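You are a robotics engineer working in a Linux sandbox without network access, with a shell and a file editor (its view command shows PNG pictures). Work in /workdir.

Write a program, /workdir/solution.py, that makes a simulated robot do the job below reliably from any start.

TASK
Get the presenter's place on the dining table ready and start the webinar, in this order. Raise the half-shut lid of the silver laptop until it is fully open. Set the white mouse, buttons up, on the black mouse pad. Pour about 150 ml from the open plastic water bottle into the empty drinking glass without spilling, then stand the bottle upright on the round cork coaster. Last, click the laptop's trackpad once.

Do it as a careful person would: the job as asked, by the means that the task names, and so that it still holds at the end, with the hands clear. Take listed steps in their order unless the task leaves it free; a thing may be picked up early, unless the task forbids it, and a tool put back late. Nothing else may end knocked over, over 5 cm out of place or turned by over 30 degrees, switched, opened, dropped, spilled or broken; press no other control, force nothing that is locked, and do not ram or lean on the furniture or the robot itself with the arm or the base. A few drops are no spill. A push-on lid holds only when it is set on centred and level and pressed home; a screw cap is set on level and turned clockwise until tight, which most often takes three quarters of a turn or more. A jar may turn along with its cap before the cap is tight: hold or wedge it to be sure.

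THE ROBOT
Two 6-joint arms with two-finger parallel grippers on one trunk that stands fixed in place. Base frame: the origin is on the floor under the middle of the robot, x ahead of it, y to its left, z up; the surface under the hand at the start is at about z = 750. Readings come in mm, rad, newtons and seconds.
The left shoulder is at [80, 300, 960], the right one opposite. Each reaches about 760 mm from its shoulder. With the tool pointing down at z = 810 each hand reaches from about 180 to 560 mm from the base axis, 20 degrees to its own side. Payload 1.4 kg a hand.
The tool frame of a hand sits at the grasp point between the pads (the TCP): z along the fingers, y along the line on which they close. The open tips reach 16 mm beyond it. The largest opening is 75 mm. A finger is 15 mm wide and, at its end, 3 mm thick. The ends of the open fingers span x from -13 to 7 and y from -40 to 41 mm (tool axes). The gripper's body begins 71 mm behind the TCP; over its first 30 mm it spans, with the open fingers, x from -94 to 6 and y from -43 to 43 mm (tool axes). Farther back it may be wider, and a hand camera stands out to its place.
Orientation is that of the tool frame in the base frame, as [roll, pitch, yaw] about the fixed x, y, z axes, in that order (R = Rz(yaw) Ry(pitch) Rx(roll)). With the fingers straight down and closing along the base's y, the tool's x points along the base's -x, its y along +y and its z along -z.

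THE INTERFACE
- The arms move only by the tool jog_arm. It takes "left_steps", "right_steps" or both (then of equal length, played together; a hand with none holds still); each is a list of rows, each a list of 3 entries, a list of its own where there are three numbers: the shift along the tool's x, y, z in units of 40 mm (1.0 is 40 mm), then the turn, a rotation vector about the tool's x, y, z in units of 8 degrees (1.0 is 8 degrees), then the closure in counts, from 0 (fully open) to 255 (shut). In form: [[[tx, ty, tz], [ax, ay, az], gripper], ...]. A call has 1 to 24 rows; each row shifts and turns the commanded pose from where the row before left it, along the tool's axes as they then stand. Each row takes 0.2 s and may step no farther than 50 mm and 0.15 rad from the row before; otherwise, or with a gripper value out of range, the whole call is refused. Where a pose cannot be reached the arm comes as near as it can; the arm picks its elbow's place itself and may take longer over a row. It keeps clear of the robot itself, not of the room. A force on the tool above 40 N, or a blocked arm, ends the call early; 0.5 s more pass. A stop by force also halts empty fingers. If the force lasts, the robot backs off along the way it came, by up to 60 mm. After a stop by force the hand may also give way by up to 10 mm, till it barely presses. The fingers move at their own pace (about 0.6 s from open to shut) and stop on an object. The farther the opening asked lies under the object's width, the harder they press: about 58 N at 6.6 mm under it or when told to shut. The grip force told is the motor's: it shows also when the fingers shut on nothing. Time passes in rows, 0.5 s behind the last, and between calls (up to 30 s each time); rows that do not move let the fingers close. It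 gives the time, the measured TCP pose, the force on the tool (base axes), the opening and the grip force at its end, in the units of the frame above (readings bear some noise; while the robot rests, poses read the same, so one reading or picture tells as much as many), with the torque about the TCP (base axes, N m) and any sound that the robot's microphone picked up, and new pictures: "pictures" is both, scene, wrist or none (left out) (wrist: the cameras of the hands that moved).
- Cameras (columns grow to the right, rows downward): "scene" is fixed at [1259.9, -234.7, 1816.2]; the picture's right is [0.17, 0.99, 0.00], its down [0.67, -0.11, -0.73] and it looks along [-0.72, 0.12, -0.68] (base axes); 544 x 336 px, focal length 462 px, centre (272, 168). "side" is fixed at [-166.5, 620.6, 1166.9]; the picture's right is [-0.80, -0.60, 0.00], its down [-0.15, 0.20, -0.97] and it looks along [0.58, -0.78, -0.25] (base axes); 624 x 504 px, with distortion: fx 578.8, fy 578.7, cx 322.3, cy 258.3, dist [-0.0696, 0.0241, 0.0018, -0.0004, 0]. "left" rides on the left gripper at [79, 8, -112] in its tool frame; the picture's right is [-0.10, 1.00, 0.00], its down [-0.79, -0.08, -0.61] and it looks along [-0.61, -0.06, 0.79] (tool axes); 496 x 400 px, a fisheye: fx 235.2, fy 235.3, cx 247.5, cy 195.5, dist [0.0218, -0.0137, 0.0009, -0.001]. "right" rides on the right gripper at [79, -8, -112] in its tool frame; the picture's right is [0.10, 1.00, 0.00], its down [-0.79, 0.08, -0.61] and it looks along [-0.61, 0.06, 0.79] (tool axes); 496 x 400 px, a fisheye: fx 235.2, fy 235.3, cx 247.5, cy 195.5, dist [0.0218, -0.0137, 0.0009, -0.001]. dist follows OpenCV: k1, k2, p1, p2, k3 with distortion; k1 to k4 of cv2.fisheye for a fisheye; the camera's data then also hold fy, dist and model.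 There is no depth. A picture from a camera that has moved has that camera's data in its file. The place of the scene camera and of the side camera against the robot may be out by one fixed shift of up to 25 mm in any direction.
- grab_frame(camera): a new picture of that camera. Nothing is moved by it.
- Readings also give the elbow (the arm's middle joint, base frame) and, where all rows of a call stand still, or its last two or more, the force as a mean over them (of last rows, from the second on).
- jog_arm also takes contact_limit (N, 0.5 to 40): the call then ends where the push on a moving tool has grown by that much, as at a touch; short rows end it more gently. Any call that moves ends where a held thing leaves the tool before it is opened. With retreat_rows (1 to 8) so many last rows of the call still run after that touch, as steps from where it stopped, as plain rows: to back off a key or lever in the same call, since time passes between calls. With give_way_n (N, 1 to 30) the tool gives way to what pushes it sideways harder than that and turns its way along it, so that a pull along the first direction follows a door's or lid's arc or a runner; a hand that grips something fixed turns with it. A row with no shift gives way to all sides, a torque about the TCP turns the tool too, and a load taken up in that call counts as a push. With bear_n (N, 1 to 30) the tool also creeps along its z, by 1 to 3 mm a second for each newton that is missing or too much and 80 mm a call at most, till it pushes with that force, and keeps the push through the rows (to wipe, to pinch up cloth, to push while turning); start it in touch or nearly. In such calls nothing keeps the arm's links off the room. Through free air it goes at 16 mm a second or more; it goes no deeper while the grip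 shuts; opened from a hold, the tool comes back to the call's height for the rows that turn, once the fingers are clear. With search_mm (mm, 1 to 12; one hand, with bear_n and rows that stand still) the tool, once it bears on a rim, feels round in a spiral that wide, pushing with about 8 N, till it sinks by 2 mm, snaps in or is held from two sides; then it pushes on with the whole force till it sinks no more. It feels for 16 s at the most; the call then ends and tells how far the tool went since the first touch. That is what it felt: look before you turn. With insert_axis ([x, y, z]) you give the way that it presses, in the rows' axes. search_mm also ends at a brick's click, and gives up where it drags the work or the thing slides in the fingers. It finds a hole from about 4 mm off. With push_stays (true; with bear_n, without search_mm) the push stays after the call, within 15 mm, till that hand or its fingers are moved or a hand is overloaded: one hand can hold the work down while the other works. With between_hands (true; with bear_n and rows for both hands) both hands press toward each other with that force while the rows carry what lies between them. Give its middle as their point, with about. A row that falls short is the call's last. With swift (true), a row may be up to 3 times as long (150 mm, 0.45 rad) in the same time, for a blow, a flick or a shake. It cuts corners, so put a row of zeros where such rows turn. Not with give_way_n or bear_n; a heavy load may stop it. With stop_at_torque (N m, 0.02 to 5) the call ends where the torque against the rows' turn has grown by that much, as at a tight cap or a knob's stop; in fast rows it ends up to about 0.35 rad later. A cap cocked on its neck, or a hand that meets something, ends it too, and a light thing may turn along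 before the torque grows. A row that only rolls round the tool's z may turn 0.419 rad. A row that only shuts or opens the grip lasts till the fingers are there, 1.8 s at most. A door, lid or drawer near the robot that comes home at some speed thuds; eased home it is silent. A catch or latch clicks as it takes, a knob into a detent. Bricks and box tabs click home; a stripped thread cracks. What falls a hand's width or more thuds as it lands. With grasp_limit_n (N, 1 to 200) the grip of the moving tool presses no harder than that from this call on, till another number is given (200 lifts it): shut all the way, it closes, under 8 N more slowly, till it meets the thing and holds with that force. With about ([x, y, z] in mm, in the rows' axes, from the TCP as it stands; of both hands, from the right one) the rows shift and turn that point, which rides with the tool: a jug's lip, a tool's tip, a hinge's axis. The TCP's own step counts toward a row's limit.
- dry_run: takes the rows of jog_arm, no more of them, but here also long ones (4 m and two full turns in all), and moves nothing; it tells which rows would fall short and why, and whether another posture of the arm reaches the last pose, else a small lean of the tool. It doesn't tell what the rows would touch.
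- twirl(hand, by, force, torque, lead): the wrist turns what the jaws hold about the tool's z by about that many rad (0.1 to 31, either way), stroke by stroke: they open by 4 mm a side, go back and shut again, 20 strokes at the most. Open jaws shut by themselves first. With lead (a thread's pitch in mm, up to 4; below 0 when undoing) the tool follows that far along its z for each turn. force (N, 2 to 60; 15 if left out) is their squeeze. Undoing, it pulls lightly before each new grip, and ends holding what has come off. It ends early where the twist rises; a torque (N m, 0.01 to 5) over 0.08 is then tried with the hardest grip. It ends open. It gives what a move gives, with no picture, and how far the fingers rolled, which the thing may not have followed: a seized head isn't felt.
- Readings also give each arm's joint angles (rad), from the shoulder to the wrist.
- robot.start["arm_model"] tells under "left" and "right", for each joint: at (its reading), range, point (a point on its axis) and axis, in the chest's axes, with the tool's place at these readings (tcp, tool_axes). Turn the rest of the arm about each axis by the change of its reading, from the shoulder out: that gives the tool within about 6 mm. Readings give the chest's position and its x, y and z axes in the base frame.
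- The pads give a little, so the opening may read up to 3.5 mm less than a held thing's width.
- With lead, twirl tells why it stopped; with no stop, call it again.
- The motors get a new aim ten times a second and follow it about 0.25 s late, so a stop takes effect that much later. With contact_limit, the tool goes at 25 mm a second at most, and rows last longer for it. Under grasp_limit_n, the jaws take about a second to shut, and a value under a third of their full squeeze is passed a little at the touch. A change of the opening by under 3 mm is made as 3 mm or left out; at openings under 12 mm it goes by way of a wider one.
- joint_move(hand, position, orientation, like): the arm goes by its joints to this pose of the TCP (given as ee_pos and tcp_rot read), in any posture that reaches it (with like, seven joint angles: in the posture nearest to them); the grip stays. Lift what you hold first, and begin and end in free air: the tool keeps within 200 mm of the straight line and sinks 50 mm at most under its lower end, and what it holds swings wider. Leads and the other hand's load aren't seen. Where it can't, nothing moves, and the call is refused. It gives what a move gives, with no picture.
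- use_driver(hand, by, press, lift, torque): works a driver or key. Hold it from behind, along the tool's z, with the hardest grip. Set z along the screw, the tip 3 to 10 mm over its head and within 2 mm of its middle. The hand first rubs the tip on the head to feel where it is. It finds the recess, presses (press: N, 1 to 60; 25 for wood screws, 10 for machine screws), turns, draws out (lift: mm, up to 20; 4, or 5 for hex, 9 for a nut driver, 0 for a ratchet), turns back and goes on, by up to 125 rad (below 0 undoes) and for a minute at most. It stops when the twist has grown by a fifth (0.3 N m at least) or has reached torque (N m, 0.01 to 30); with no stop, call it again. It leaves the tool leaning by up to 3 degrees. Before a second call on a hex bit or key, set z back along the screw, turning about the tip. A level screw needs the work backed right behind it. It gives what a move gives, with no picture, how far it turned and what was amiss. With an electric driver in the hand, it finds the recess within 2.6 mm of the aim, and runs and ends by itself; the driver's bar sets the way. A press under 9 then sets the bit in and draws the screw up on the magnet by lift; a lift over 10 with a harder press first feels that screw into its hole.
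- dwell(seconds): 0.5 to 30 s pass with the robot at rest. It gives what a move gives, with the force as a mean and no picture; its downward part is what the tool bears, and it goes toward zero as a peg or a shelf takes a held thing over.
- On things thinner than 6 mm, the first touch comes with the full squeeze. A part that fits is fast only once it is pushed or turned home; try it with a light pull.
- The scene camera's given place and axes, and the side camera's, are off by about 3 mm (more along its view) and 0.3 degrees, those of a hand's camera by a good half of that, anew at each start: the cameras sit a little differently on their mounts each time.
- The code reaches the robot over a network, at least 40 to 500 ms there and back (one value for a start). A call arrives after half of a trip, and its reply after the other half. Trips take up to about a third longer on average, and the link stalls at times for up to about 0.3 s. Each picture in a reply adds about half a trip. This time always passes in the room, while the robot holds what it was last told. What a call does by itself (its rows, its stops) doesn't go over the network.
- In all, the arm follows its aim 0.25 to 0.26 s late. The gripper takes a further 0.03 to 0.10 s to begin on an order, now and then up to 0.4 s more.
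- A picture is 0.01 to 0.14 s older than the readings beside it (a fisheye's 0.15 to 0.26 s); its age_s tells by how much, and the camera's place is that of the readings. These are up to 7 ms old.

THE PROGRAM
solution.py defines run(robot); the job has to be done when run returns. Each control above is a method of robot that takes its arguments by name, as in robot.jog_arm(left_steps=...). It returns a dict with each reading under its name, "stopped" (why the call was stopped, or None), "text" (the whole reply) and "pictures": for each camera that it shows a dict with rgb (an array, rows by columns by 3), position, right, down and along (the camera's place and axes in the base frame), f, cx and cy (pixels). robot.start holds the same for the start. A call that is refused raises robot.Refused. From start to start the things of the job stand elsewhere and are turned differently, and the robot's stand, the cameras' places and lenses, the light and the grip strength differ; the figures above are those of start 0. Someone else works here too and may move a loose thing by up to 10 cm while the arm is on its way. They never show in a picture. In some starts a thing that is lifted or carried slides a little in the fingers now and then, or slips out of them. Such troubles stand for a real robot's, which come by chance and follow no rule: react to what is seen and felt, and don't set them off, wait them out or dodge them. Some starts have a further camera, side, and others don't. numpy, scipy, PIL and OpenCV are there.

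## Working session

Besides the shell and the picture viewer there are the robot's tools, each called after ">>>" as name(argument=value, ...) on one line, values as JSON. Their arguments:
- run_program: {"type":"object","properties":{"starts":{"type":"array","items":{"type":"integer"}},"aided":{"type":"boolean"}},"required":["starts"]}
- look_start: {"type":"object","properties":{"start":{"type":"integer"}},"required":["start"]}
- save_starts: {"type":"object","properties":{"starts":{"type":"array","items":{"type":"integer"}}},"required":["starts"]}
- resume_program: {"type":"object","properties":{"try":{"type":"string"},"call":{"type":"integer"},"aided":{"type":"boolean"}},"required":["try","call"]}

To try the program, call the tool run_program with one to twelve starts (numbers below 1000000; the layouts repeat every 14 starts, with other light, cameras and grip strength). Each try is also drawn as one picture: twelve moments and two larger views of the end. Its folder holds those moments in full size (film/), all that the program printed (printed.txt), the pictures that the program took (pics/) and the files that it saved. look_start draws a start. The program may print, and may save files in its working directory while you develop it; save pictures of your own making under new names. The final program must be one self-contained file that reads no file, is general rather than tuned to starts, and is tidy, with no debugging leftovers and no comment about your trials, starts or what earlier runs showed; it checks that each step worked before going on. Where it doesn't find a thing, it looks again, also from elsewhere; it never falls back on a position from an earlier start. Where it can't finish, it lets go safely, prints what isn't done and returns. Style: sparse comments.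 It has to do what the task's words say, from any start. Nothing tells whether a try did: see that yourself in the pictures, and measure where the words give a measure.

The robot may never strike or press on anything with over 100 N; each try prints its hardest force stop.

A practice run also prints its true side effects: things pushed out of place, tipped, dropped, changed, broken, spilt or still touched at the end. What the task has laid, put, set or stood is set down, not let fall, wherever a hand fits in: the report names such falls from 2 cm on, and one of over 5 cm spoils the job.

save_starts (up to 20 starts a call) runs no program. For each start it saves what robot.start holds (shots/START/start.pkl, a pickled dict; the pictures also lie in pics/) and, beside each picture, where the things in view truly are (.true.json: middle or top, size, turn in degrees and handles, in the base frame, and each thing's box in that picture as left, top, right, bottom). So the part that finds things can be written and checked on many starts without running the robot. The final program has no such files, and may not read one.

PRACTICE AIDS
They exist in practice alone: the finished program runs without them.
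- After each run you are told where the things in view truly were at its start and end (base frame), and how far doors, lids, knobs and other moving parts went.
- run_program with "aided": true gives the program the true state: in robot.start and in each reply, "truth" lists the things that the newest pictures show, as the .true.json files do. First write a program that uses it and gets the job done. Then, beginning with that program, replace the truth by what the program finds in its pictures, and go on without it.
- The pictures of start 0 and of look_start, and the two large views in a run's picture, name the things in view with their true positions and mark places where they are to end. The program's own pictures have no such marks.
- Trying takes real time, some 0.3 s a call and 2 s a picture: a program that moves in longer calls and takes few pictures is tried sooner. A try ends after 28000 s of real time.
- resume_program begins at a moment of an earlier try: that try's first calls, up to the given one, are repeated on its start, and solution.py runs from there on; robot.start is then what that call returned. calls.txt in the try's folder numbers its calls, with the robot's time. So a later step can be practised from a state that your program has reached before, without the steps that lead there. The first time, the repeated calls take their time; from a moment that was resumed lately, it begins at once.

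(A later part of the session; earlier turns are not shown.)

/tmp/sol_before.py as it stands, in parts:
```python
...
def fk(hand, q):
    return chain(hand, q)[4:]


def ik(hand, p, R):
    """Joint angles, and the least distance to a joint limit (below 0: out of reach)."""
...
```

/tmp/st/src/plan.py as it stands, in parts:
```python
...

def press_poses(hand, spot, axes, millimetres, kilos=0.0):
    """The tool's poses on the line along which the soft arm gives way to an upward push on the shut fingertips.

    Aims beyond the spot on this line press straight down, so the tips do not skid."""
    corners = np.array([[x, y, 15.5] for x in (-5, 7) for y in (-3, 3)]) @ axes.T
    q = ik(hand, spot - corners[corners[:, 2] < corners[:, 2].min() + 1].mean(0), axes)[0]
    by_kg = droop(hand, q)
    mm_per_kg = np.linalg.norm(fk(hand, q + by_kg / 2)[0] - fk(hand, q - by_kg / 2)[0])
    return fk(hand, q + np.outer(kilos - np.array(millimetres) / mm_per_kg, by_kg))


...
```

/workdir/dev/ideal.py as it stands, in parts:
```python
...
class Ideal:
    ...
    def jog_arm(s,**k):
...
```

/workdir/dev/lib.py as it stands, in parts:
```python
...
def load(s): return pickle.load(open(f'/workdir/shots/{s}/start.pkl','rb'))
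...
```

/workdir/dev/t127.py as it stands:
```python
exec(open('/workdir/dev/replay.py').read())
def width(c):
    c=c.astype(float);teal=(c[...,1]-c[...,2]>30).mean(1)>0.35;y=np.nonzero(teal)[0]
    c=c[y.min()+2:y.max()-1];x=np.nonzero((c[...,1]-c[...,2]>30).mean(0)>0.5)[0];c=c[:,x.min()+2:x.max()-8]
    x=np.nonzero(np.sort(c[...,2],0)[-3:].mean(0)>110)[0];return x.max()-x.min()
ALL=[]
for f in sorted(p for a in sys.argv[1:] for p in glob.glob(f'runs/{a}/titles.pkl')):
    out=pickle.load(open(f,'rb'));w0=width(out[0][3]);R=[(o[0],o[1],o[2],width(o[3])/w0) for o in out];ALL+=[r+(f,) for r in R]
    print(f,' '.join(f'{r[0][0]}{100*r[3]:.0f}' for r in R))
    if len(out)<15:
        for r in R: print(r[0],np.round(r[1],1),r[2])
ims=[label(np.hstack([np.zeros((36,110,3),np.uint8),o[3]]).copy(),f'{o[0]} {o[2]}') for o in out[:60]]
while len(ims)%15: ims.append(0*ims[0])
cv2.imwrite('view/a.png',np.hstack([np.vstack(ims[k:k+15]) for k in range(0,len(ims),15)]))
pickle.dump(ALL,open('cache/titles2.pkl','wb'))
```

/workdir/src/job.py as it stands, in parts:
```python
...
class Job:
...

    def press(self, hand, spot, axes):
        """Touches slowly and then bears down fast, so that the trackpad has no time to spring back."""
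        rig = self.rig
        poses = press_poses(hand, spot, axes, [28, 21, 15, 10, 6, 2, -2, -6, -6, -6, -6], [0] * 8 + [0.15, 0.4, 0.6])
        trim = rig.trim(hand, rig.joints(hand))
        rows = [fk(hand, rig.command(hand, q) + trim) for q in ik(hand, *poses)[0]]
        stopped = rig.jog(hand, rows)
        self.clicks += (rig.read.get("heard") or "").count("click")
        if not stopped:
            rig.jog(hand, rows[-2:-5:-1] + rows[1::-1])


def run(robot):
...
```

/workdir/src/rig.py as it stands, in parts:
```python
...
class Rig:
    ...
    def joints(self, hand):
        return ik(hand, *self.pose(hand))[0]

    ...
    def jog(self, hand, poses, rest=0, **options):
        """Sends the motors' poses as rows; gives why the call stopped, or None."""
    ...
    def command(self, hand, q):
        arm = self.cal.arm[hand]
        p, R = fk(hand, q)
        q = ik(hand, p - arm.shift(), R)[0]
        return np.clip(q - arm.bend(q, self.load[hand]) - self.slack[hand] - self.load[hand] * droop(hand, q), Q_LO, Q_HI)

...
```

>>> run_program(starts=[121,110,111,116,119,112], aided=true)

```text
start 121: the program ran to its end; ended at 921 s after 519 calls; force stops 4, the hardest at 40 N; side effects: clicker back was pressed out of turn; picture: runs/036_start121/film.png
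truly, at the start (base frame, mm): laptop lid middle [696.0, 111.0, 847.0], turned to 44.8 degrees (shut 0.0, open 105.0); computer mouse middle [427.0, -6.0, 764.0], turned -104.0 degrees; mouse pad middle [424.0, 202.0, 762.0], turned 0.0 degrees; water bottle middle [599.0, -141.0, 856.0], turned -99.0 degrees; drinking glass middle [402.0, -96.0, 805.0], turned 88.0 degrees; cork coaster middle [550.0, -287.0, 753.0], turned 76.0 degrees; trackpad middle [751.0, 209.0, 765.0], slid to -0.0 (shut 0.0, open 1.0); right arrow key middle [606.0, 215.0, 764.0], slid to -0.0 (shut 0.0, open 2.0); down arrow key middle [623.0, 205.0, 764.0], slid to -0.0 (shut 0.0, open 2.0); lid middle [650.0, -400.0, 756.0], turned 0.0 degrees; right mouse button middle [448.0, -27.0, 767.0], slid to -0.0 (shut 0.0, open 1.0); left mouse button middle [456.0, 3.0, 767.0], slid to -0.0 (shut 0.0, open 1.0); laptop middle [717.0, 149.0, 758.0], turned 151.0 degrees; slide clicker middle [650.0, -550.0, 759.0], turned 0.0 degrees; clicker back button middle [656.0, -550.0, 768.0], slid to -0.0 (shut 0.0, open 2.0); space key middle [732.0, 144.0, 764.0], slid to -0.0 (shut 0.0, open 2.0)
truly, at the end (base frame, mm): laptop lid middle [618.0, -24.0, 847.0], turned to 130.0 degrees (shut 0.0, open 105.0); computer mouse middle [427.0, -6.0, 764.0], turned -104.0 degrees; mouse pad middle [424.0, 202.0, 762.0], turned 0.0 degrees; water bottle middle [599.0, -141.0, 856.0], turned -99.0 degrees; drinking glass middle [402.0, -96.0, 805.0], turned 88.0 degrees; cork coaster middle [550.0, -287.0, 753.0], turned 76.0 degrees; trackpad middle [749.0, 205.0, 766.0], slid to -0.0 (shut 0.0, open 1.0); clicker back button middle [664.0, -556.0, 768.0], slid to -0.0 (shut 0.0, open 2.0); clicker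 next button middle [688.0, -557.0, 768.0], slid to -0.0 (shut 0.0, open 2.0); slide clicker middle [658.0, -556.0, 759.0], turned -1.0 degrees; space key middle [728.0, 140.0, 766.0], slid to -0.0 (shut 0.0, open 2.0); laptop middle [714.0, 144.0, 759.0], turned 150.0 degrees; B key middle [715.0, 126.0, 766.0], slid to -0.0 (shut 0.0, open 2.0); V key middle [732.0, 116.0, 766.0], slid to -0.0 (shut 0.0, open 2.0); N key middle [698.0, 135.0, 766.0], slid to -0.0 (shut 0.0, open 2.0); C key middle [748.0, 107.0, 766.0], slid to -0.0 (shut 0.0, open 2.0)
truly, parts that move: laptop lid turns from 0 (shut) to 105 (open) degrees: 44.8 at the start, 44.8 to 130 on the way, 130 at the end; trackpad slides from 0 (shut) to 1 (open) mm: -0 at the start, -0 to 1 on the way, -0 at the end; right arrow key slides from 0 (shut) to 2 (open) mm: -0 at the start, -0 to -0 on the way, -0 at the end; down arrow key slides from 0 (shut) to 2 (open) mm: -0 at the start, -0 to -0 on the way, -0 at the end; right mouse button slides from 0 (shut) to 1 (open) mm: -0 at the start, -0 to -0 on the way, -0 at the end; left mouse button slides from 0 (shut) to 1 (open) mm: -0 at the start, -0 to -0 on the way, -0 at the end; clicker back button slides from 0 (shut) to 2 (open) mm: -0 at the start, -0 to 0.2 on the way, -0 at the end; space key slides from 0 (shut) to 2 (open) mm: -0 at the start, -0 to -0 on the way, -0 at the end
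[-127.   25. -115.] [ -4.  71.  57.  -9.  -4. -58.]

start 110: the program ran to its end; ended at 1142 s after 610 calls; force stops 1, the hardest at 40 N; side effects: clicker was pushed out of place; clicker back was pressed out of turn; picture: runs/036_start110/film.png
truly, at the start (base frame, mm): laptop lid middle [646.0, 111.0, 847.0], turned to 44.8 degrees (shut 0.0, open 105.0); computer mouse middle [351.0, -46.0, 764.0], turned -114.0 degrees; mouse pad middle [374.0, 202.0, 762.0], turned 0.0 degrees; water bottle middle [543.0, -122.0, 856.0], turned 72.0 degrees; drinking glass middle [319.0, -156.0, 805.0], turned -31.0 degrees; cork coaster middle [561.0, -316.0, 753.0], turned 85.0 degrees; trackpad middle [701.0, 209.0, 765.0], slid to -0.0 (shut 0.0, open 1.0); right arrow key middle [556.0, 215.0, 764.0], slid to -0.0 (shut 0.0, open 2.0); backslash key middle [528.0, 165.0, 764.0], slid to -0.0 (shut 0.0, open 2.0); enter key middle [543.0, 178.0, 764.0], slid to -0.0 (shut 0.0, open 2.0); right shift key middle [557.0, 192.0, 764.0], slid to -0.0 (shut 0.0, open 2.0); delete key middle [523.0, 145.0, 764.0], slid to -0.0 (shut 0.0, open 2.0); down arrow key middle [573.0, 205.0, 764.0], slid to -0.0 (shut 0.0, open 2.0); power key middle [510.0, 133.0, 764.0], slid to -0.0 (shut 0.0, open 2.0); right bracket key middle [545.0, 155.0, 764.0], slid to -0.0 (shut 0.0, open 2.0); quote key middle [566.0, 165.0, 764.0], slid to -0.0 (shut 0.0, open 2.0)
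truly, at the end (base frame, mm): laptop lid middle [575.0, -12.0, 857.0], turned to 121.8 degrees (shut 0.0, open 105.0); mouse pad middle [374.0, 202.0, 762.0], turned 0.0 degrees; water bottle middle [543.0, -122.0, 856.0], turned 72.0 degrees; drinking glass middle [319.0, -156.0, 805.0], turned -31.0 degrees; cork coaster middle [561.0, -316.0, 753.0], turned 85.0 degrees; trackpad middle [699.0, 206.0, 766.0], slid to -0.0 (shut 0.0, open 1.0); clicker back button middle [659.0, -577.0, 768.0], slid to -0.0 (shut 0.0, open 2.0); clicker next button middle [683.0, -577.0, 768.0], slid to -0.0 (shut 0.0, open 2.0); slide clicker middle [653.0, -577.0, 759.0], turned -2.0 degrees; space key middle [679.0, 141.0, 766.0], slid to -0.0 (shut 0.0, open 2.0); laptop middle [665.0, 146.0, 759.0], turned 150.0 degrees; microphone mute button middle [727.0, -610.0, 767.0], slid to -0.0 (shut 0.0, open 2.0); V key middle [682.0, 118.0, 766.0], slid to -0.0 (shut 0.0, open 2.0); B key middle [666.0, 127.0, 766.0], slid to -0.0 (shut 0.0, open 2.0); C key middle [699.0, 108.0, 766.0], slid to -0.0 (shut 0.0, open 2.0); N key middle [649.0, 136.0, 766.0], slid to -0.0 (shut 0.0, open 2.0)
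truly, parts that move: laptop lid turns from 0 (shut) to 105 (open) degrees: 44.8 at the start, 44.8 to 121.8 on the way, 121.8 at the end; trackpad slides from 0 (shut) to 1 (open) mm: -0 at the start, -0 to 1 on the way, -0 at the end; right arrow key slides from 0 (shut) to 2 (open) mm: -0 at the start, -0 to -0 on the way, -0 at the end; backslash key slides from 0 (shut) to 2 (open) mm: -0 at the start, -0 to -0 on the way, -0 at the end; enter key slides from 0 (shut) to 2 (open) mm: -0 at the start, -0 to -0 on the way, -0 at the end; right shift key slides from 0 (shut) to 2 (open) mm: -0 at the start, -0 to -0 on the way, -0 at the end; delete key slides from 0 (shut) to 2 (open) mm: -0 at the start, -0 to -0 on the way, -0 at the end; down arrow key slides from 0 (shut) to 2 (open) mm: -0 at the start, -0 to -0 on the way, -0 at the end
[-127.   25. -116.] [ -4.  60.  81. -22.  -4. -58.]

start 111: the program ran to its end; ended at 1002 s after 603 calls; force stops 8, the hardest at 40 N; side effects: clicker back was pressed out of turn; picture: runs/036_start111/film.png
truly, at the start (base frame, mm): laptop lid middle [646.0, 161.0, 847.0], turned to 44.8 degrees (shut 0.0, open 105.0); computer mouse middle [347.0, 22.0, 764.0], turned -86.0 degrees; mouse pad middle [374.0, 252.0, 762.0], turned 0.0 degrees; water bottle middle [556.0, -56.0, 856.0], turned -10.0 degrees; drinking glass middle [355.0, -73.0, 805.0], turned 137.0 degrees; cork coaster middle [334.0, -254.0, 753.0], turned -7.0 degrees; trackpad middle [701.0, 259.0, 765.0], slid to -0.0 (shut 0.0, open 1.0); backslash key middle [528.0, 215.0, 764.0], slid to -0.0 (shut 0.0, open 2.0); right arrow key middle [556.0, 265.0, 764.0], slid to -0.0 (shut 0.0, open 2.0); enter key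 middle [543.0, 228.0, 764.0], slid to -0.0 (shut 0.0, open 2.0); right shift key middle [557.0, 242.0, 764.0], slid to -0.0 (shut 0.0, open 2.0); right bracket key middle [545.0, 205.0, 764.0], slid to -0.0 (shut 0.0, open 2.0); down arrow key middle [573.0, 255.0, 764.0], slid to -0.0 (shut 0.0, open 2.0); quote key middle [566.0, 215.0, 764.0], slid to -0.0 (shut 0.0, open 2.0); up arrow key middle [589.0, 246.0, 764.0], slid to -0.0 (shut 0.0, open 2.0); slash key middle [584.0, 227.0, 764.0], slid to -0.0 (shut 0.0, open 2.0)
truly, at the end (base frame, mm): laptop lid middle [582.0, 52.0, 866.0], turned to 112.6 degrees (shut 0.0, open 105.0); computer mouse middle [347.0, 22.0, 764.0], turned -86.0 degrees; mouse pad middle [374.0, 252.0, 762.0], turned 0.0 degrees; water bottle middle [556.0, -56.0, 856.0], turned -10.0 degrees; drinking glass middle [355.0, -73.0, 805.0], turned 137.0 degrees; cork coaster middle [334.0, -254.0, 753.0], turned -7.0 degrees; trackpad middle [700.0, 257.0, 766.0], slid to -0.0 (shut 0.0, open 1.0); clicker back button middle [648.0, -520.0, 768.0], slid to -0.0 (shut 0.0, open 2.0); clicker next button middle [672.0, -520.0, 768.0], slid to -0.0 (shut 0.0, open 2.0); slide clicker middle [642.0, -520.0, 759.0], turned 1.0 degrees; space key middle [679.0, 192.0, 766.0], slid to -0.0 (shut 0.0, open 2.0); laptop middle [665.0, 196.0, 759.0], turned 150.0 degrees; B key middle [665.0, 178.0, 766.0], slid to -0.0 (shut 0.0, open 2.0); V key middle [682.0, 168.0, 766.0], slid to -0.0 (shut 0.0, open 2.0); N key middle [649.0, 187.0, 766.0], slid to -0.0 (shut 0.0, open 2.0); C key middle [699.0, 159.0, 766.0], slid to -0.0 (shut 0.0, open 2.0)
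truly, parts that move: laptop lid turns from 0 (shut) to 105 (open) degrees: 44.8 at the start, 44.8 to 112.6 on the way, 112.6 at the end; trackpad slides from 0 (shut) to 1 (open) mm: -0 at the start, -0 to 1 on the way, -0 at the end; backslash key slides from 0 (shut) to 2 (open) mm: -0 at the start, -0 to -0 on the way, -0 at the end; right arrow key slides from 0 (shut) to 2 (open) mm: -0 at the start, -0 to -0 on the way, -0 at the end; enter key slides from 0 (shut) to 2 (open) mm: -0 at the start, -0 to -0 on the way, -0 at the end; right shift key slides from 0 (shut) to 2 (open) mm: -0 at the start, -0 to -0 on the way, -0 at the end; right bracket key slides from 0 (shut) to 2 (open) mm: -0 at the start, -0 to -0 on the way, -0 at the end; down arrow key slides from 0 (shut) to 2 (open) mm: -0 at the start, -0 to -0 on the way, -0 at the end
[-127.   25. -112.] [  1.  58.  84. -25.  -4. -58.]

start 116: the program ran to its end; ended at 860 s after 539 calls; force stops 3, the hardest at 40 N; side effects: clicker back was pressed out of turn; picture: runs/036_start116/film.png
truly, at the start (base frame, mm): laptop lid middle [646.0, 111.0, 847.0], turned to 44.8 degrees (shut 0.0, open 105.0); computer mouse middle [326.0, -26.0, 764.0], turned -59.0 degrees; mouse pad middle [374.0, 202.0, 762.0], turned 0.0 degrees; water bottle middle [532.0, -190.0, 856.0], turned 126.0 degrees; drinking glass middle [340.0, -179.0, 805.0], turned 161.0 degrees; cork coaster middle [349.0, -312.0, 753.0], turned 30.0 degrees; trackpad middle [701.0, 209.0, 765.0], slid to -0.0 (shut 0.0, open 1.0); right arrow key middle [556.0, 215.0, 764.0], slid to -0.0 (shut 0.0, open 2.0); delete key middle [523.0, 145.0, 764.0], slid to -0.0 (shut 0.0, open 2.0); lid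 middle [600.0, -400.0, 756.0], turned 0.0 degrees; right mouse button middle [356.0, -26.0, 767.0], slid to -0.0 (shut 0.0, open 1.0); mouse wheel middle [348.0, -13.0, 768.0], turned to 0.0 degrees (shut 0.0, open 360.0); left mouse button middle [340.0, 1.0, 767.0], slid to -0.0 (shut 0.0, open 1.0); laptop middle [667.0, 149.0, 758.0], turned 151.0 degrees; slide clicker middle [600.0, -550.0, 759.0], turned 0.0 degrees; clicker back button middle [606.0, -550.0, 768.0], slid to -0.0 (shut 0.0, open 2.0)
truly, at the end (base frame, mm): laptop lid middle [580.0, -2.0, 863.0], turned to 115.4 degrees (shut 0.0, open 105.0); computer mouse middle [326.0, -26.0, 764.0], turned -59.0 degrees; mouse pad middle [374.0, 202.0, 762.0], turned 0.0 degrees; water bottle middle [532.0, -190.0, 856.0], turned 126.0 degrees; drinking glass middle [340.0, -179.0, 805.0], turned 161.0 degrees; cork coaster middle [349.0, -312.0, 753.0], turned 30.0 degrees; trackpad middle [699.0, 207.0, 766.0], slid to -0.0 (shut 0.0, open 1.0); clicker back button middle [621.0, -557.0, 768.0], slid to -0.0 (shut 0.0, open 2.0); clicker next button middle [645.0, -556.0, 768.0], slid to -0.0 (shut 0.0, open 2.0); slide clicker middle [615.0, -557.0, 759.0], turned 0.0 degrees; space key middle [679.0, 142.0, 766.0], slid to -0.0 (shut 0.0, open 2.0); laptop middle [665.0, 146.0, 759.0], turned 150.0 degrees; B key middle [665.0, 128.0, 766.0], slid to -0.0 (shut 0.0, open 2.0); V key middle [682.0, 118.0, 766.0], slid to -0.0 (shut 0.0, open 2.0); N key middle [649.0, 137.0, 766.0], slid to -0.0 (shut 0.0, open 2.0); C key middle [699.0, 108.0, 766.0], slid to -0.0 (shut 0.0, open 2.0)
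truly, parts that move: laptop lid turns from 0 (shut) to 105 (open) degrees: 44.8 at the start, 44.8 to 115.4 on the way, 115.4 at the end; trackpad slides from 0 (shut) to 1 (open) mm: -0 at the start, -0 to 1 on the way, -0 at the end; right arrow key slides from 0 (shut) to 2 (open) mm: -0 at the start, -0 to -0 on the way, -0 at the end; delete key slides from 0 (shut) to 2 (open) mm: -0 at the start, -0 to -0 on the way, -0 at the end; right mouse button slides from 0 (shut) to 1 (open) mm: -0 at the start, -0 to -0 on the way, -0 at the end; mouse wheel turns from 0 (shut) to 360 (open) degrees: 0 at the start, 0 to 0 on the way, 0 at the end; left mouse button slides from 0 (shut) to 1 (open) mm: -0 at the start, -0 to -0 on the way, -0 at the end; clicker back button slides from 0 (shut) to 2 (open) mm: -0 at the start, -0 to -0 on the way, -0 at the end
[-127.   25. -116.] [ -4.  60.  80. -22.  -4. -58.]

start 119: the program ran to its end; ended at 1022 s after 566 calls; force stops 2, the hardest at 40 N; side effects: clicker was pushed out of place; clicker back was pressed out of turn; picture: runs/036_start119/film.png
truly, at the start (base frame, mm): laptop lid middle [646.0, 161.0, 847.0], turned to 44.8 degrees (shut 0.0, open 105.0); computer mouse middle [383.0, 31.0, 764.0], turned 98.0 degrees; mouse pad middle [374.0, 252.0, 762.0], turned 0.0 degrees; water bottle middle [586.0, -198.0, 856.0], turned -85.0 degrees; drinking glass middle [465.0, -70.0, 805.0], turned 8.0 degrees; cork coaster middle [379.0, -219.0, 753.0], turned 177.0 degrees; trackpad middle [701.0, 259.0, 765.0], slid to -0.0 (shut 0.0, open 1.0); backslash key middle [528.0, 215.0, 764.0], slid to -0.0 (shut 0.0, open 2.0); delete key middle [523.0, 195.0, 764.0], slid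 to -0.0 (shut 0.0, open 2.0); enter key middle [543.0, 228.0, 764.0], slid to -0.0 (shut 0.0, open 2.0); right arrow key middle [556.0, 265.0, 764.0], slid to -0.0 (shut 0.0, open 2.0); right shift key middle [557.0, 242.0, 764.0], slid to -0.0 (shut 0.0, open 2.0); right bracket key middle [545.0, 205.0, 764.0], slid to -0.0 (shut 0.0, open 2.0); down arrow key middle [573.0, 255.0, 764.0], slid to -0.0 (shut 0.0, open 2.0); quote key middle [566.0, 215.0, 764.0], slid to -0.0 (shut 0.0, open 2.0); left bracket key middle [561.0, 196.0, 764.0], slid to -0.0 (shut 0.0, open 2.0)
truly, at the end (base frame, mm): laptop lid middle [584.0, 53.0, 866.0], turned to 111.6 degrees (shut 0.0, open 105.0); computer mouse middle [383.0, 31.0, 764.0], turned 98.0 degrees; mouse pad middle [374.0, 252.0, 762.0], turned 0.0 degrees; water bottle middle [586.0, -198.0, 856.0], turned -85.0 degrees; drinking glass middle [465.0, -70.0, 805.0], turned 8.0 degrees; cork coaster middle [379.0, -219.0, 753.0], turned 177.0 degrees; trackpad middle [700.0, 257.0, 766.0], slid to -0.0 (shut 0.0, open 1.0); clicker back button middle [659.0, -521.0, 768.0], slid to -0.0 (shut 0.0, open 2.0); slide clicker middle [653.0, -521.0, 759.0], turned -3.0 degrees; clicker next button middle [683.0, -522.0, 768.0], slid to -0.0 (shut 0.0, open 2.0); microphone mute button middle [726.0, -560.0, 767.0], slid to -0.0 (shut 0.0, open 2.0); space key middle [680.0, 192.0, 766.0], slid to -0.0 (shut 0.0, open 2.0); laptop middle [666.0, 196.0, 759.0], turned 150.0 degrees; B key middle [666.0, 178.0, 766.0], slid to -0.0 (shut 0.0, open 2.0); V key middle [683.0, 168.0, 766.0], slid to -0.0 (shut 0.0, open 2.0); USB stick middle [590.0, -600.0, 754.0], turned 20.0 degrees
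truly, parts that move: laptop lid turns from 0 (shut) to 105 (open) degrees: 44.8 at the start, 44.8 to 111.6 on the way, 111.6 at the end; trackpad slides from 0 (shut) to 1 (open) mm: -0 at the start, -0 to 1 on the way, -0 at the end; backslash key slides from 0 (shut) to 2 (open) mm: -0 at the start, -0 to -0 on the way, -0 at the end; delete key slides from 0 (shut) to 2 (open) mm: -0 at the start, -0 to -0 on the way, -0 at the end; enter key slides from 0 (shut) to 2 (open) mm: -0 at the start, -0 to -0 on the way, -0 at the end; right arrow key slides from 0 (shut) to 2 (open) mm: -0 at the start, -0 to -0 on the way, -0 at the end; right shift key slides from 0 (shut) to 2 (open) mm: -0 at the start, -0 to -0 on the way, -0 at the end; right bracket key slides from 0 (shut) to 2 (open) mm: -0 at the start, -0 to -0 on the way, -0 at the end
[127.  25. 104.] [ -9.  58.  84. -24.   5.  58.]

start 112: the program ran to its end; ended at 980 s after 551 calls; force stops 0; side effects: clicker was pushed out of place; clicker back was pressed out of turn; picture: runs/036_start112/film.png
truly, at the start (base frame, mm): laptop lid middle [596.0, 61.0, 847.0], turned to 44.8 degrees (shut 0.0, open 105.0); computer mouse middle [275.0, -55.0, 764.0], turned -47.0 degrees; mouse pad middle [324.0, 152.0, 762.0], turned 0.0 degrees; water bottle middle [566.0, -298.0, 856.0], turned -83.0 degrees; drinking glass middle [282.0, -175.0, 805.0], turned 102.0 degrees; cork coaster middle [371.0, -409.0, 753.0], turned -109.0 degrees; trackpad middle [651.0, 159.0, 765.0], slid to -0.0 (shut 0.0, open 1.0); right arrow key middle [506.0, 165.0, 764.0], slid to -0.0 (shut 0.0, open 2.0); down arrow key middle [523.0, 155.0, 764.0], slid to -0.0 (shut 0.0, open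 2.0); right shift key middle [507.0, 142.0, 764.0], slid to -0.0 (shut 0.0, open 2.0); enter key middle [493.0, 128.0, 764.0], slid to -0.0 (shut 0.0, open 2.0); backslash key middle [478.0, 115.0, 764.0], slid to -0.0 (shut 0.0, open 2.0); up arrow key middle [539.0, 146.0, 764.0], slid to -0.0 (shut 0.0, open 2.0); lid middle [550.0, -450.0, 756.0], turned 0.0 degrees; right bracket key middle [495.0, 105.0, 764.0], slid to -0.0 (shut 0.0, open 2.0); delete key middle [473.0, 95.0, 764.0], slid to -0.0 (shut 0.0, open 2.0)
truly, at the end (base frame, mm): laptop lid middle [534.0, -46.0, 866.0], turned to 111.5 degrees (shut 0.0, open 105.0); computer mouse middle [275.0, -55.0, 764.0], turned -47.0 degrees; mouse pad middle [324.0, 152.0, 762.0], turned 0.0 degrees; water bottle middle [566.0, -298.0, 856.0], turned -83.0 degrees; drinking glass middle [282.0, -175.0, 805.0], turned 102.0 degrees; cork coaster middle [371.0, -409.0, 753.0], turned -109.0 degrees; trackpad middle [651.0, 157.0, 766.0], slid to -0.0 (shut 0.0, open 1.0); clicker back button middle [609.0, -632.0, 768.0], slid to -0.0 (shut 0.0, open 2.0); slide clicker middle [603.0, -632.0, 759.0], turned 0.0 degrees; clicker next button middle [633.0, -631.0, 768.0], slid to -0.0 (shut 0.0, open 2.0); space key middle [630.0, 92.0, 766.0], slid to -0.0 (shut 0.0, open 2.0); laptop middle [616.0, 96.0, 759.0], turned 150.0 degrees; B key middle [617.0, 78.0, 766.0], slid to -0.0 (shut 0.0, open 2.0); V key middle [633.0, 68.0, 766.0], slid to -0.0 (shut 0.0, open 2.0); N key middle [600.0, 87.0, 765.0], slid to -0.0 (shut 0.0, open 2.0); microphone mute button middle [677.0, -660.0, 767.0], slid to -0.0 (shut 0.0, open 2.0)
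truly, parts that move: laptop lid turns from 0 (shut) to 105 (open) degrees: 44.8 at the start, 44.8 to 111.5 on the way, 111.5 at the end; trackpad slides from 0 (shut) to 1 (open) mm: -0 at the start, -0 to 1 on the way, -0 at the end; right arrow key slides from 0 (shut) to 2 (open) mm: -0 at the start, -0 to -0 on the way, -0 at the end; down arrow key slides from 0 (shut) to 2 (open) mm: -0 at the start, -0 to -0 on the way, -0 at the end; right shift key slides from 0 (shut) to 2 (open) mm: -0 at the start, -0 to -0 on the way, -0 at the end; enter key slides from 0 (shut) to 2 (open) mm: -0 at the start, -0 to -0 on the way, -0 at the end; backslash key slides from 0 (shut) to 2 (open) mm: -0 at the start, -0 to -0 on the way, -0 at the end; up arrow key slides from 0 (shut) to 2 (open) mm: -0 at the start, -0 to -0 on the way, -0 at the end
[127.  25.  94.] [-19.  54.  95. -31.   5.  58.]
```

```bash
cd /workdir; export OMP_NUM_THREADS=1 OPENBLAS_NUM_THREADS=1; python3 dev/t127.py '036_*'; python3 - <<'E'
import pickle,numpy as np,itertools,collections
A=pickle.load(open('/workdir/cache/titles2.pkl','rb'))
for f,G in itertools.groupby(A,key=lambda r:r[4]):
    G=list(G);print(f[9:17],end=' ')
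    for v in 'Dpq':
        R=[r for p,r in zip(G,G[1:]) if r[0]==v and p[3]>.96]
        print(v,sum(r[3]>.435 for r in R),'/',len(R),[r[2] for r in R if r[2]!='1111'],np.median([h for r in R for h in r[1]],0).round() if R else '',end='; ')
    print()
E
```

```text
runs/036_start110/titles.pkl s100 D42 r62 p46 r42 q46 r100 D46 r100 p46 r100 q46 r100 D41 r89 p45 r41 q45 r99 D41 r99 p41 r97 q44 r89 D45 r45 p45 r98 q41 r41 D44 r44 p45 r61 q45 r45 D45 r45 p43 r43 q44 r44 D43 r43 p39 r39 q39 r39 D41 r41 p39 r37 q38 r38
runs/036_start111/titles.pkl s100 D42 r99 p40 r40 q46 r46 D44 r44 p44 r44 q46 r46 D47 r39 p43 r43 q45 r100 D44 r101 p41 r99 q45 r100 D40 r100 p41 r100 q43 r98 D42 r97 p37 r98 q37 r99 D40 r99 p41 r99 q40 r60 D38 r59 p33 r88 q39 r96 D32 r96 p35 r53 q28 r90
runs/036_start112/titles.pkl s100 D42 r71 p46 r101 q46 r62 D46 r102 p46 r102 q46 r69 D45 r62 p45 r41 q46 r46 D46 r46 p45 r45 q41 r41 D41 r41 p44 r44 q45 r45 D45 r45 p45 r45 q41 r41 D45 r45 p46 r46 q45 r46 D45 r45 p45 r45 q45 r45 D44 r44 p44 r44 q44 r45
runs/036_start116/titles.pkl s100 D45 r91 p45 r99 q45 r45 D45 r45 p45 r45 q45 r45 D45 r45 p45 r45 q45 r45 D44 r44 p44 r44 q44 r44 D45 r45 p44 r44 q44 r44 D44 r44 p44 r44 q44 r44 D44 r44 p44 r44 q44 r44 D44 r44 p43 r44 q44 r44 D44 r44 p44 r44 q44 r44
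start110 D 0 / 0 [] ; p 0 / 0 [] ; q 0 / 0 [] ; 
start111 D 0 / 0 [] ; p 0 / 0 [] ; q 0 / 0 [] ; 
start112 D 0 / 0 [] ; p 0 / 0 [] ; q 0 / 0 [] ; 
start114 D 0 / 0 [] ; p 0 / 0 [] ; q 0 / 0 [] ; 
start115 D 0 / 0 [] ; p 0 / 0 [] ; q 0 / 0 [] ; 
start121 D 0 / 0 [] ; p 0 / 0 [] ; q 0 / 0 [] ; /workdir/dev/t127.py:4: RuntimeWarning: Mean of empty slice.
  c=c[y.min()+2:y.max()-1];x=np.nonzero((c[...,1]-c[...,2]>30).mean(0)>0.5)[0];c=c[:,x.min()+2:x.max()-8]
numpy/_core/_methods.py:136: RuntimeWarning: invalid value encountered in divide
  ret = um.true_divide(
Traceback (most recent call last):
  File "/workdir/dev/t127.py", line 8, in <module>
    out=pickle.load(open(f,'rb'));w0=width(out[0][3]);R=[(o[0],o[1],o[2],width(o[3])/w0) for o in out];ALL+=[r+(f,) for r in R]
                                                                         ~~~~~^^^^^^
  File "/workdir/dev/t127.py", line 4, in width
    c=c[y.min()+2:y.max()-1];x=np.nonzero((c[...,1]-c[...,2]>30).mean(0)>0.5)[0];c=c[:,x.min()+2:x.max()-8]
                                                                                       ~~~~~^^
ValueError: zero-size array to reduction operation minimum which has no identity
```

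```bash
cd /workdir; export OMP_NUM_THREADS=1 OPENBLAS_NUM_THREADS=1; cat > dev/mk15.py <<'E'
import pickle,sys
log=pickle.load(open('/workdir/runs/028_start121/log.pkl','rb'))
A=log[300][1]['left_steps']
src=f'''
import numpy as np, cv2
A={A}
def sc(r,f): return [[f*x for x in r[0]],[f*x for x in r[1]],255]
def run(robot):
    def shot(): return robot.grab_frame(camera='scene')['pictures']['scene']['rgb'][200:232,165:225].astype(float)
    def go(rows):
        r=robot.jog_arm(left_steps=rows);return r['left_ee_pos'][2],r.get('heard'),[t.get('now') for t in r.get('truth') or [] if t['name']=='trackpad']
    first=shot();print(go(A[:7]))
    u=A[7]
    for d in np.arange(1,7,0.25):
        r=go([sc(u,d/3)]*3+[sc(u,0)]*{sys.argv[1]}+[sc(u,-d/2-2)]*2+[sc(u,1)]*4)
        diff=np.abs(cv2.blur(shot()-first,(3,3))).max();print(d,r,round(diff))
        if diff>25 or r[1]: break
'''
open('/workdir/solution.py','w').write(src)
E
python3 dev/mk15.py 0
```

```text
(no output)
```

>>> resume_program(try="028_start121", call=299, aided=true)

```text
start 121: the program ran to its end; ended at 422 s after 18 calls; force stops 0; side effects: trackpad is still touched; picture: runs/037_start121/film.png
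truly, at the start (base frame, mm): laptop lid middle [696.0, 111.0, 847.0], turned to 44.8 degrees (shut 0.0, open 105.0); computer mouse middle [427.0, -6.0, 764.0], turned -104.0 degrees; mouse pad middle [424.0, 202.0, 762.0], turned 0.0 degrees; water bottle middle [599.0, -141.0, 856.0], turned -99.0 degrees; drinking glass middle [402.0, -96.0, 805.0], turned 88.0 degrees; cork coaster middle [550.0, -287.0, 753.0], turned 76.0 degrees; trackpad middle [751.0, 209.0, 765.0], slid to -0.0 (shut 0.0, open 1.0); right arrow key middle [606.0, 215.0, 764.0], slid to -0.0 (shut 0.0, open 2.0); down arrow key middle [623.0, 205.0, 764.0], slid to -0.0 (shut 0.0, open 2.0); lid middle [650.0, -400.0, 756.0], turned 0.0 degrees; right mouse button middle [448.0, -27.0, 767.0], slid to -0.0 (shut 0.0, open 1.0); left mouse button middle [456.0, 3.0, 767.0], slid to -0.0 (shut 0.0, open 1.0); laptop middle [717.0, 149.0, 758.0], turned 151.0 degrees; slide clicker middle [650.0, -550.0, 759.0], turned 0.0 degrees; clicker back button middle [656.0, -550.0, 768.0], slid to -0.0 (shut 0.0, open 2.0); space key middle [732.0, 144.0, 764.0], slid to -0.0 (shut 0.0, open 2.0)
truly, at the end (base frame, mm): laptop lid middle [638.0, 9.0, 869.0], turned to 108.0 degrees (shut 0.0, open 105.0); computer mouse middle [416.0, 181.0, 768.0], turned -88.0 degrees; mouse pad middle [424.0, 202.0, 762.0], turned 0.0 degrees; water bottle middle [549.0, -288.0, 862.0], turned -114.0 degrees; drinking glass middle [402.0, -96.0, 805.0], turned 88.0 degrees; cork coaster middle [550.0, -287.0, 753.0], turned 76.0 degrees; trackpad middle [751.0, 207.0, 766.0], slid to -0.0 (shut 0.0, open 1.0); space key middle [731.0, 142.0, 765.0], slid to -0.0 (shut 0.0, open 2.0); laptop middle [717.0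, 146.0, 759.0], turned 150.0 degrees; B key middle [717.0, 128.0, 765.0], slid to -0.0 (shut 0.0, open 2.0); V key middle [734.0, 118.0, 766.0], slid to -0.0 (shut 0.0, open 2.0); C key middle [751.0, 109.0, 766.0], slid to -0.0 (shut 0.0, open 2.0); G key middle [716.0, 106.0, 765.0], slid to -0.0 (shut 0.0, open 2.0); X key middle [767.0, 99.0, 766.0], slid to -0.0 (shut 0.0, open 2.0); F key middle [733.0, 97.0, 766.0], slid to -0.0 (shut 0.0, open 2.0); alt key middle [791.0, 108.0, 766.0], slid to -0.0 (shut 0.0, open 2.0)
truly, parts that move: laptop lid turns from 0 (shut) to 105 (open) degrees: 44.8 at the start, 44.8 to 108 on the way, 108 at the end; trackpad slides from 0 (shut) to 1 (open) mm: -0 at the start, -0 to -0 on the way, -0 at the end; right arrow key slides from 0 (shut) to 2 (open) mm: -0 at the start, -0 to -0 on the way, -0 at the end; down arrow key slides from 0 (shut) to 2 (open) mm: -0 at the start, -0 to -0 on the way, -0 at the end; right mouse button slides from 0 (shut) to 1 (open) mm: -0 at the start, -0 to -0 on the way, -0 at the end; left mouse button slides from 0 (shut) to 1 (open) mm: -0 at the start, -0 to -0 on the way, -0 at the end; clicker back button slides from 0 (shut) to 2 (open) mm: -0 at the start, -0 to -0 on the way, -0 at the end; space key slides from 0 (shut) to 2 (open) mm: -0 at the start, -0 to -0 on the way, -0 at the end
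(800.8, None, [-0.0])
1.0 (797.7, None, [-0.0]) 10
1.25 (797.2, None, [-0.0]) 14
1.5 (799.4, None, [-0.0]) 18
1.75 (798.4, None, [-0.0]) 19
2.0 (799.1, None, [-0.0]) 20
2.25 (799.8, None, [-0.0]) 21
2.5 (800.5, None, [-0.0]) 21
2.75 (797.3, None, [-0.0]) 53
```

```bash
cd /workdir; python3 - <<'E'
import cv2,glob,numpy as np
F=sorted(glob.glob('/workdir/runs/037_start121/pics/*scene*.png'))[-4:]
cv2.imwrite('/workdir/view/a.png',np.hstack([cv2.resize(cv2.imread(f)[180:270,155:275],None,fx=2.5,fy=2.5,interpolation=cv2.INTER_CUBIC) for f in F]))
E
```

```text
(no output)
```

View /workdir/view/a.png

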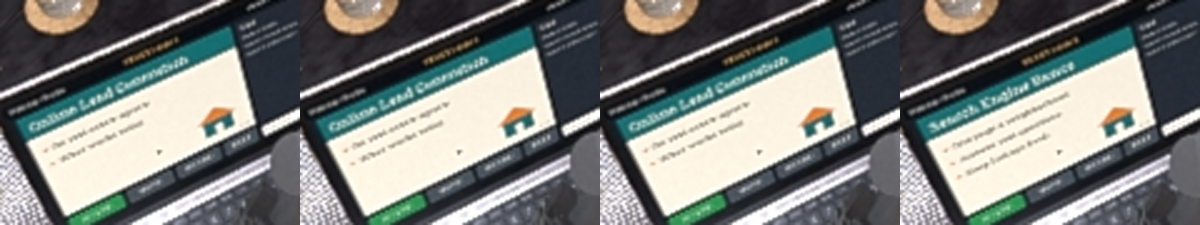

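```bash
cd /workdir; export OMP_NUM_THREADS=1 OPENBLAS_NUM_THREADS=1; python3 - <<'E'
import re
p=open('src/plan.py').read()
p=p.replace('def press_poses(hand, spot, axes, millimetres, kilos=0.0):','def press_poses(hand, spot, axes, millimetres):')
p=p.replace('return fk(hand, q + np.outer(kilos - np.array(millimetres) / mm_per_kg, by_kg))','return fk(hand, q - np.outer(millimetres, by_kg) / mm_per_kg)')
open('src/plan.py','w').write(p)
j=open('src/job.py').read()
old=j[j.index('    def press(self, hand, spot, axes):'):j.index('def run(robot):')]
new='''    def press(self, hand, spot, axes):
        """One brisk stroke down and one up: a fingertip that lingers at the surface taps it more than once."""
        rig = self.rig
        trim = rig.trim(hand, rig.joints(hand))
        down, up = ([fk(hand, rig.command(hand, q) + trim) for q in ik(hand, *press_poses(hand, spot, axes, heights))[0]]
                    for heights in ([28, 21, 15, 10, 5, 0, -19, -48, -70], [-45, -12, 21, 40]))
        stopped = rig.jog(hand, down)
        self.clicks += (rig.read.get("heard") or "").count("click")
        rig.jog(hand, up[2:] if stopped else up)


'''
j=j.replace(old,new);open('src/job.py','w').write(j)
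E
cat dev/p1.py; python3 dev/p1.py; sed -n 60,91p src/shapes.py; cat dev/all.sh; grep -n "plan_pour\|update\|STOP" runs/028_start119/trace.txt | head -50
```

```text
exec(open('/workdir/dev/lib.py').read())
glass=np.array([0,0,750.]);g=cylinder(glass,GLASS_R,860)
for grip in GRIPS+[(np.radians(18),98,14),(np.radians(20),116,20)]:
    print(np.degrees(grip[0]).round(),grip[1:])
    for spin in (-30,-45,-60,-75,-90,-105,-120):
        T=np.arange(0,111,10);P,R=pour_poses(grip,glass,0,np.radians(spin),np.radians(T));o=[]
        for B in (hand_balls('right',62),bottle_balls(grip)):
            C=P[:,None]+B[:,:3]@np.swapaxes(R,1,2);d=g(C)-B[:,3];o.append(d.min(1).round().astype(int))
            if len(o)==1: w=B[d[8].argmin()]
        print('  ',spin,*o,w)
18.0 (105, 14)
   -30 [25 31 38 45 50 44 37 26 26 26 28 29] [28 37 43 44 37 26 12 10 14 18 21 23] [-84.  39. -66.  13.]
   -45 [20 26 33 40 43 37 26 15 15 15 17 19] [28 37 43 44 37 26 12 10 14 18 21 23] [-84.  39. -66.  13.]
   -60 [20 26 33 36 35 28 15  3  3  4  7  9] [28 37 43 44 37 26 12 10 14 18 21 23] [-84.  39. -66.  13.]
   -75 [24 29 32 34 29 18  2 -9 -8 -6 -3  0] [28 37 43 44 37 26 12 10 14 18 21 23] [-84.  39. -66.  13.]
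   -90 [ 27  29  28  26  21   9  -9 -16 -17 -14 -11  -7] [28 37 43 44 37 26 12 10 14 18 21 23] [-84.  39. -66.  13.]
   -105 [ 27  25  22  15  11  -3 -18 -20 -22 -21 -16 -11] [28 37 43 44 37 26 12 10 14 18 21 23] [-84.  39. -66.  13.]
   -120 [ 26  24  15   6   5 -10 -21 -27 -27 -24 -18 -13] [28 37 43 44 37 26 12 10 14 18 21 23] [-79.  32. -80.  17.]
8.0 (105, 5)
   -30 [34 39 44 48 53 55 52 51 51 52 53 53] [28 37 43 44 37 26 12 10 14 18 21 23] [-84.  39. -66.  13.]
   -45 [28 33 38 43 48 47 46 40 40 40 42 43] [28 37 43 44 37 26 12 10 14 18 21 23] [-84.  39. -66.  13.]
   -60 [26 31 35 40 43 38 35 27 28 29 30 32] [28 37 43 44 37 26 12 10 14 18 21 23] [-84.  39. -66.  13.]
   -75 [27 32 34 37 35 29 21 15 16 17 19 22] [28 37 43 44 37 26 12 10 14 18 21 23] [-84.  39. -66.  13.]
   -90 [28 30 31 30 26 18  5  4  6  8 11 13] [28 37 43 44 37 26 12 10 14 18 21 23] [-84.  39. -66.  13.]
   -105 [ 25  23  20  18  12   3 -10  -9  -5  -1   3   7] [28 37 43 44 37 26 12 10 14 18 21 23] [-84.  39. -66.  13.]
   -120 [ 22  17   9   3  -2  -6 -19 -23 -18 -12  -5   1] [28 37 43 44 37 26 12 10 14 18 21 23] [-84.  39. -66.  13.]
24.0 (112, 10)
   -30 [32 37 41 46 49 41 34 21 20 19 19 19] [28 37 43 44 37 26 12 10 14 18 21 23] [-84.  39. -66.  13.]
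   -45 [27 31 36 41 42 33 23 11  8  8  8  9] [28 37 43 44 37 26 12 10 14 18 21 23] [-84.  39. -66.  13.]
   -60 [25 30 34 36 35 25 10  1 -2 -3 -2 -1] [28 37 43 44 37 26 12 10 14 18 21 23] [-84.  39. -66.  13.]
   -75 [ 27  31  34  34  29  15  -1  -7 -10 -11 -11  -9] [28 37 43 44 37 26 12 10 14 18 21 23] [-84.  39. -66.  13.]
   -90 [ 32  34  32  27  21   6  -9 -14 -16 -17 -16 -15] [28 37 43 44 37 26 12 10 14 18 21 23] [-84.  39. -66.  13.]
   -105 [ 34  34  28  19   9  -5 -13 -22 -20 -21 -21 -19] [28 37 43 44 37 26 12 10 14 18 21 23] [-79.  32. -80.  17.]
   -120 [ 35  32  25  12  -1  -8 -21 -25 -24 -26 -25 -24] [28 37 43 44 37 26 12 10 14 18 21 23] [-79.  32. -80.  17.]
18.0 (98, 14)
   -30 [23 31 40 48 53 48 36 26 27 28 30 32] [28 37 43 44 37 26 12 10 14 18 21 23] [-84.  39. -66.  13.]
   -45 [18 26 35 43 44 40 25 15 16 18 20 23] [28 37 43 44 37 26 12 10 14 18 21 23] [-84.  39. -66.  13.]
   -60 [17 26 33 39 37 31 13  4  5  7 10 13] [28 37 43 44 37 26 12 10 14 18 21 23] [-84.  39. -66.  13.]
   -75 [21 27 32 35 29 19  3 -8 -5 -2  1  5] [28 37 43 44 37 26 12 10 14 18 21 23] [-84.  39. -66.  13.]
   -90 [ 22  26  26  27  20   9  -4 -17 -13  -9  -5  -1] [28 37 43 44 37 26 12 10 14 18 21 23] [-84.  39. -66.  13.]
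   -105 [ 21  20  18  15   9   2 -13 -23 -20 -14  -9  -5] [28 37 43 44 37 26 12 10 14 18 21 23] [-84.  39. -66.  13.]
   -120 [ 20  18  10   6   3  -8 -18 -27 -23 -17 -11  -6] [28 37 43 44 37 26 12 10 14 18 21 23] [-84.  39. -66.  13.]
20.0 (116, 20)
   -30 [25 28 32 36 40 34 29 19 17 16 17 17] [28 37 43 44 37 26 12 10 14 18 21 23] [-84.  39. -66.  13.]
   -45 [23 25 28 33 35 27 18  8  6  5  6  7] [28 37 43 44 37 26 12 10 14 18 21 23] [-84.  39. -66.  13.]
   -60 [23 26 29 31 29 20  7 -1 -3 -5 -4 -2] [28 37 43 44 37 26 12 10 14 18 21 23] [-84.  39. -66.  13.]
   -75 [ 28  31  32  30  26  11  -4  -8 -11 -12 -11 -10] [28 37 43 44 37 26 12 10 14 18 21 23] [-84.  39. -66.  13.]
   -90 [ 34  34  31  25  19   3  -9 -15 -16 -17 -16 -15] [28 37 43 44 37 26 12 10 14 18 21 23] [-84.  39. -66.  13.]
   -105 [ 36  34  28  18   8  -5 -12 -22 -19 -21 -20 -18] [28 37 43 44 37 26 12 10 14 18 21 23] [-79.  32. -80.  17.]
   -120 [ 37  34  25  13   1  -7 -21 -23 -23 -24 -24 -22] [28 37 43 44 37 26 12 10 14 18 21 23] [-79.  32. -80.  17.]


def balls(centres, radii):
    def distance(p):
        square = (p ** 2).sum(-1)[..., None] - 2 * p @ centres.T + (centres ** 2).sum(-1)
        return (np.sqrt(np.maximum(square, 0)) - radii).min(-1)
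    return distance


def hand_balls(hand, gap):
    """Spheres (x, y, z, radius) that cover a gripper and its camera, in tool axes."""
    finger = [(3, 2, 12, 4), (-2, 3, -2, 8), (-4, 5, -20, 11), (-22, 4, -24, 9), (-6, 10, -40, 13), (-32, 7, -42, 12),
              (-7, 14, -58, 13), (-33, 12, -60, 14), (-60, 10, -62, 13), (-84, 8, -66, 13)]
    parts = [(x, s * (gap / 2 + y), z, r) for x, y, z, r in finger for s in (-1, 1)]
    parts += [(x, y, -80, 17) for x in (-9, -44, -79) for y in (-32, 0, 32)]
    parts += [(-44, 0, z, 33) for z in (-112, -142, -172)]
    parts += [(x, -8 * SIDE[hand], -125, 9) for x in (0, 22, 44)] + [(82, -8 * SIDE[hand], -119, 24)]
    return np.array(parts, float)


def bottle_grip(pitch, height, depth):
    """The bottle's foot and axis in tool axes, for fingers that dip by pitch, hold it at height and reach depth past its axis."""
    axis = tool_axes(0, pitch).T @ UP
    return np.array([0, 0, -depth]) - height * axis, axis


def bottle_balls(grip):
    foot, axis = bottle_grip(*grip)
    side = unit(np.cross(axis, [0, 1, 0]))
    ring = [foot + 10 * axis + 22 * (np.cos(a) * side + np.sin(a) * np.cross(axis, side)) for a in np.arange(8) * np.pi / 4]
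    stack = [(32, 32), (58, 33), (84, 33), (110, 33), (136, 32), (160, 26), (180, 18), (194, 17), (204, 14)]
    return np.array([np.r_[p, 10] for p in ring] + [np.r_[foot + h * axis, r] for h, r in stack])
#!/bin/bash
cd /workdir; export OMP_NUM_THREADS=1 OPENBLAS_NUM_THREADS=1
(python3 dev/ideal.py 0 1 2 3 4 5 6 > /tmp/o1 2>&1 &  python3 dev/ideal.py 7 8 9 10 11 12 13 > /tmp/o2 2>&1; wait); cat /tmp/o1 /tmp/o2 | grep -v resisted | cut -c1-200 | uniq -c
29:147 plan_pour [ 90. -60.] cost 8.6 eye [-115.6  227.6  146. ] [1s]
36:175 update 9.0 wet False t 265.4 tilt None [0s]
37:177 update 9.0 wet False t 267.4 tilt None [0s]
38:179 update 9.0 wet False t 269.3 tilt None [0s]
39:181 update 9.0 wet False t 271.3 tilt None [0s]
40:183 update 9.0 wet False t 273.2 tilt None [0s]
41:185 update 9.0 wet False t 275.1 tilt None [0s]
42:187 update 9.0 wet False t 277.1 tilt None [0s]
43:189 update 9.0 wet False t 279.0 tilt None [0s]
44:191 update 9.0 wet False t 281.0 tilt None [0s]
45:193 update 9.0 wet False t 282.9 tilt None [0s]
46:195 update 9.0 wet False t 284.9 tilt None [0s]
47:197 update 9.0 wet False t 286.9 tilt None [0s]
48:199 update 9.0 wet False t 289.0 tilt None [0s]
49:201 update 9.0 wet False t 291.3 tilt None [0s]
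50:203 update 9.0 wet False t 293.6 tilt None [0s]
51:205 update 9.0 wet False t 296.4 tilt None [0s]
52:207 update 9.0 wet False t 299.3 tilt None [0s]
53:209 update 17.0 wet True t 302.5 tilt None [0s]
54:211 update 28.0 wet True t 305.6 tilt None [0s]
55:213 update 36.5 wet True t 308.8 tilt None [0s]
56:215 update 42.5 wet True t 311.9 tilt None [0s]
57:217 update 47.0 wet True t 315.3 tilt None [0s]
58:219 update 49.0 wet True t 318.9 tilt None [0s]
59:221 update 52.5 wet True t 322.6 tilt None [0s]
60:223 update 56.5 wet True t 326.4 tilt None [0s]
61:225 update 60.5 wet True t 330.3 tilt None [0s]
62:227 update 65.0 wet True t 334.5 tilt None [0s]
63:229 update !! Again the glass is no longer in its place 
```

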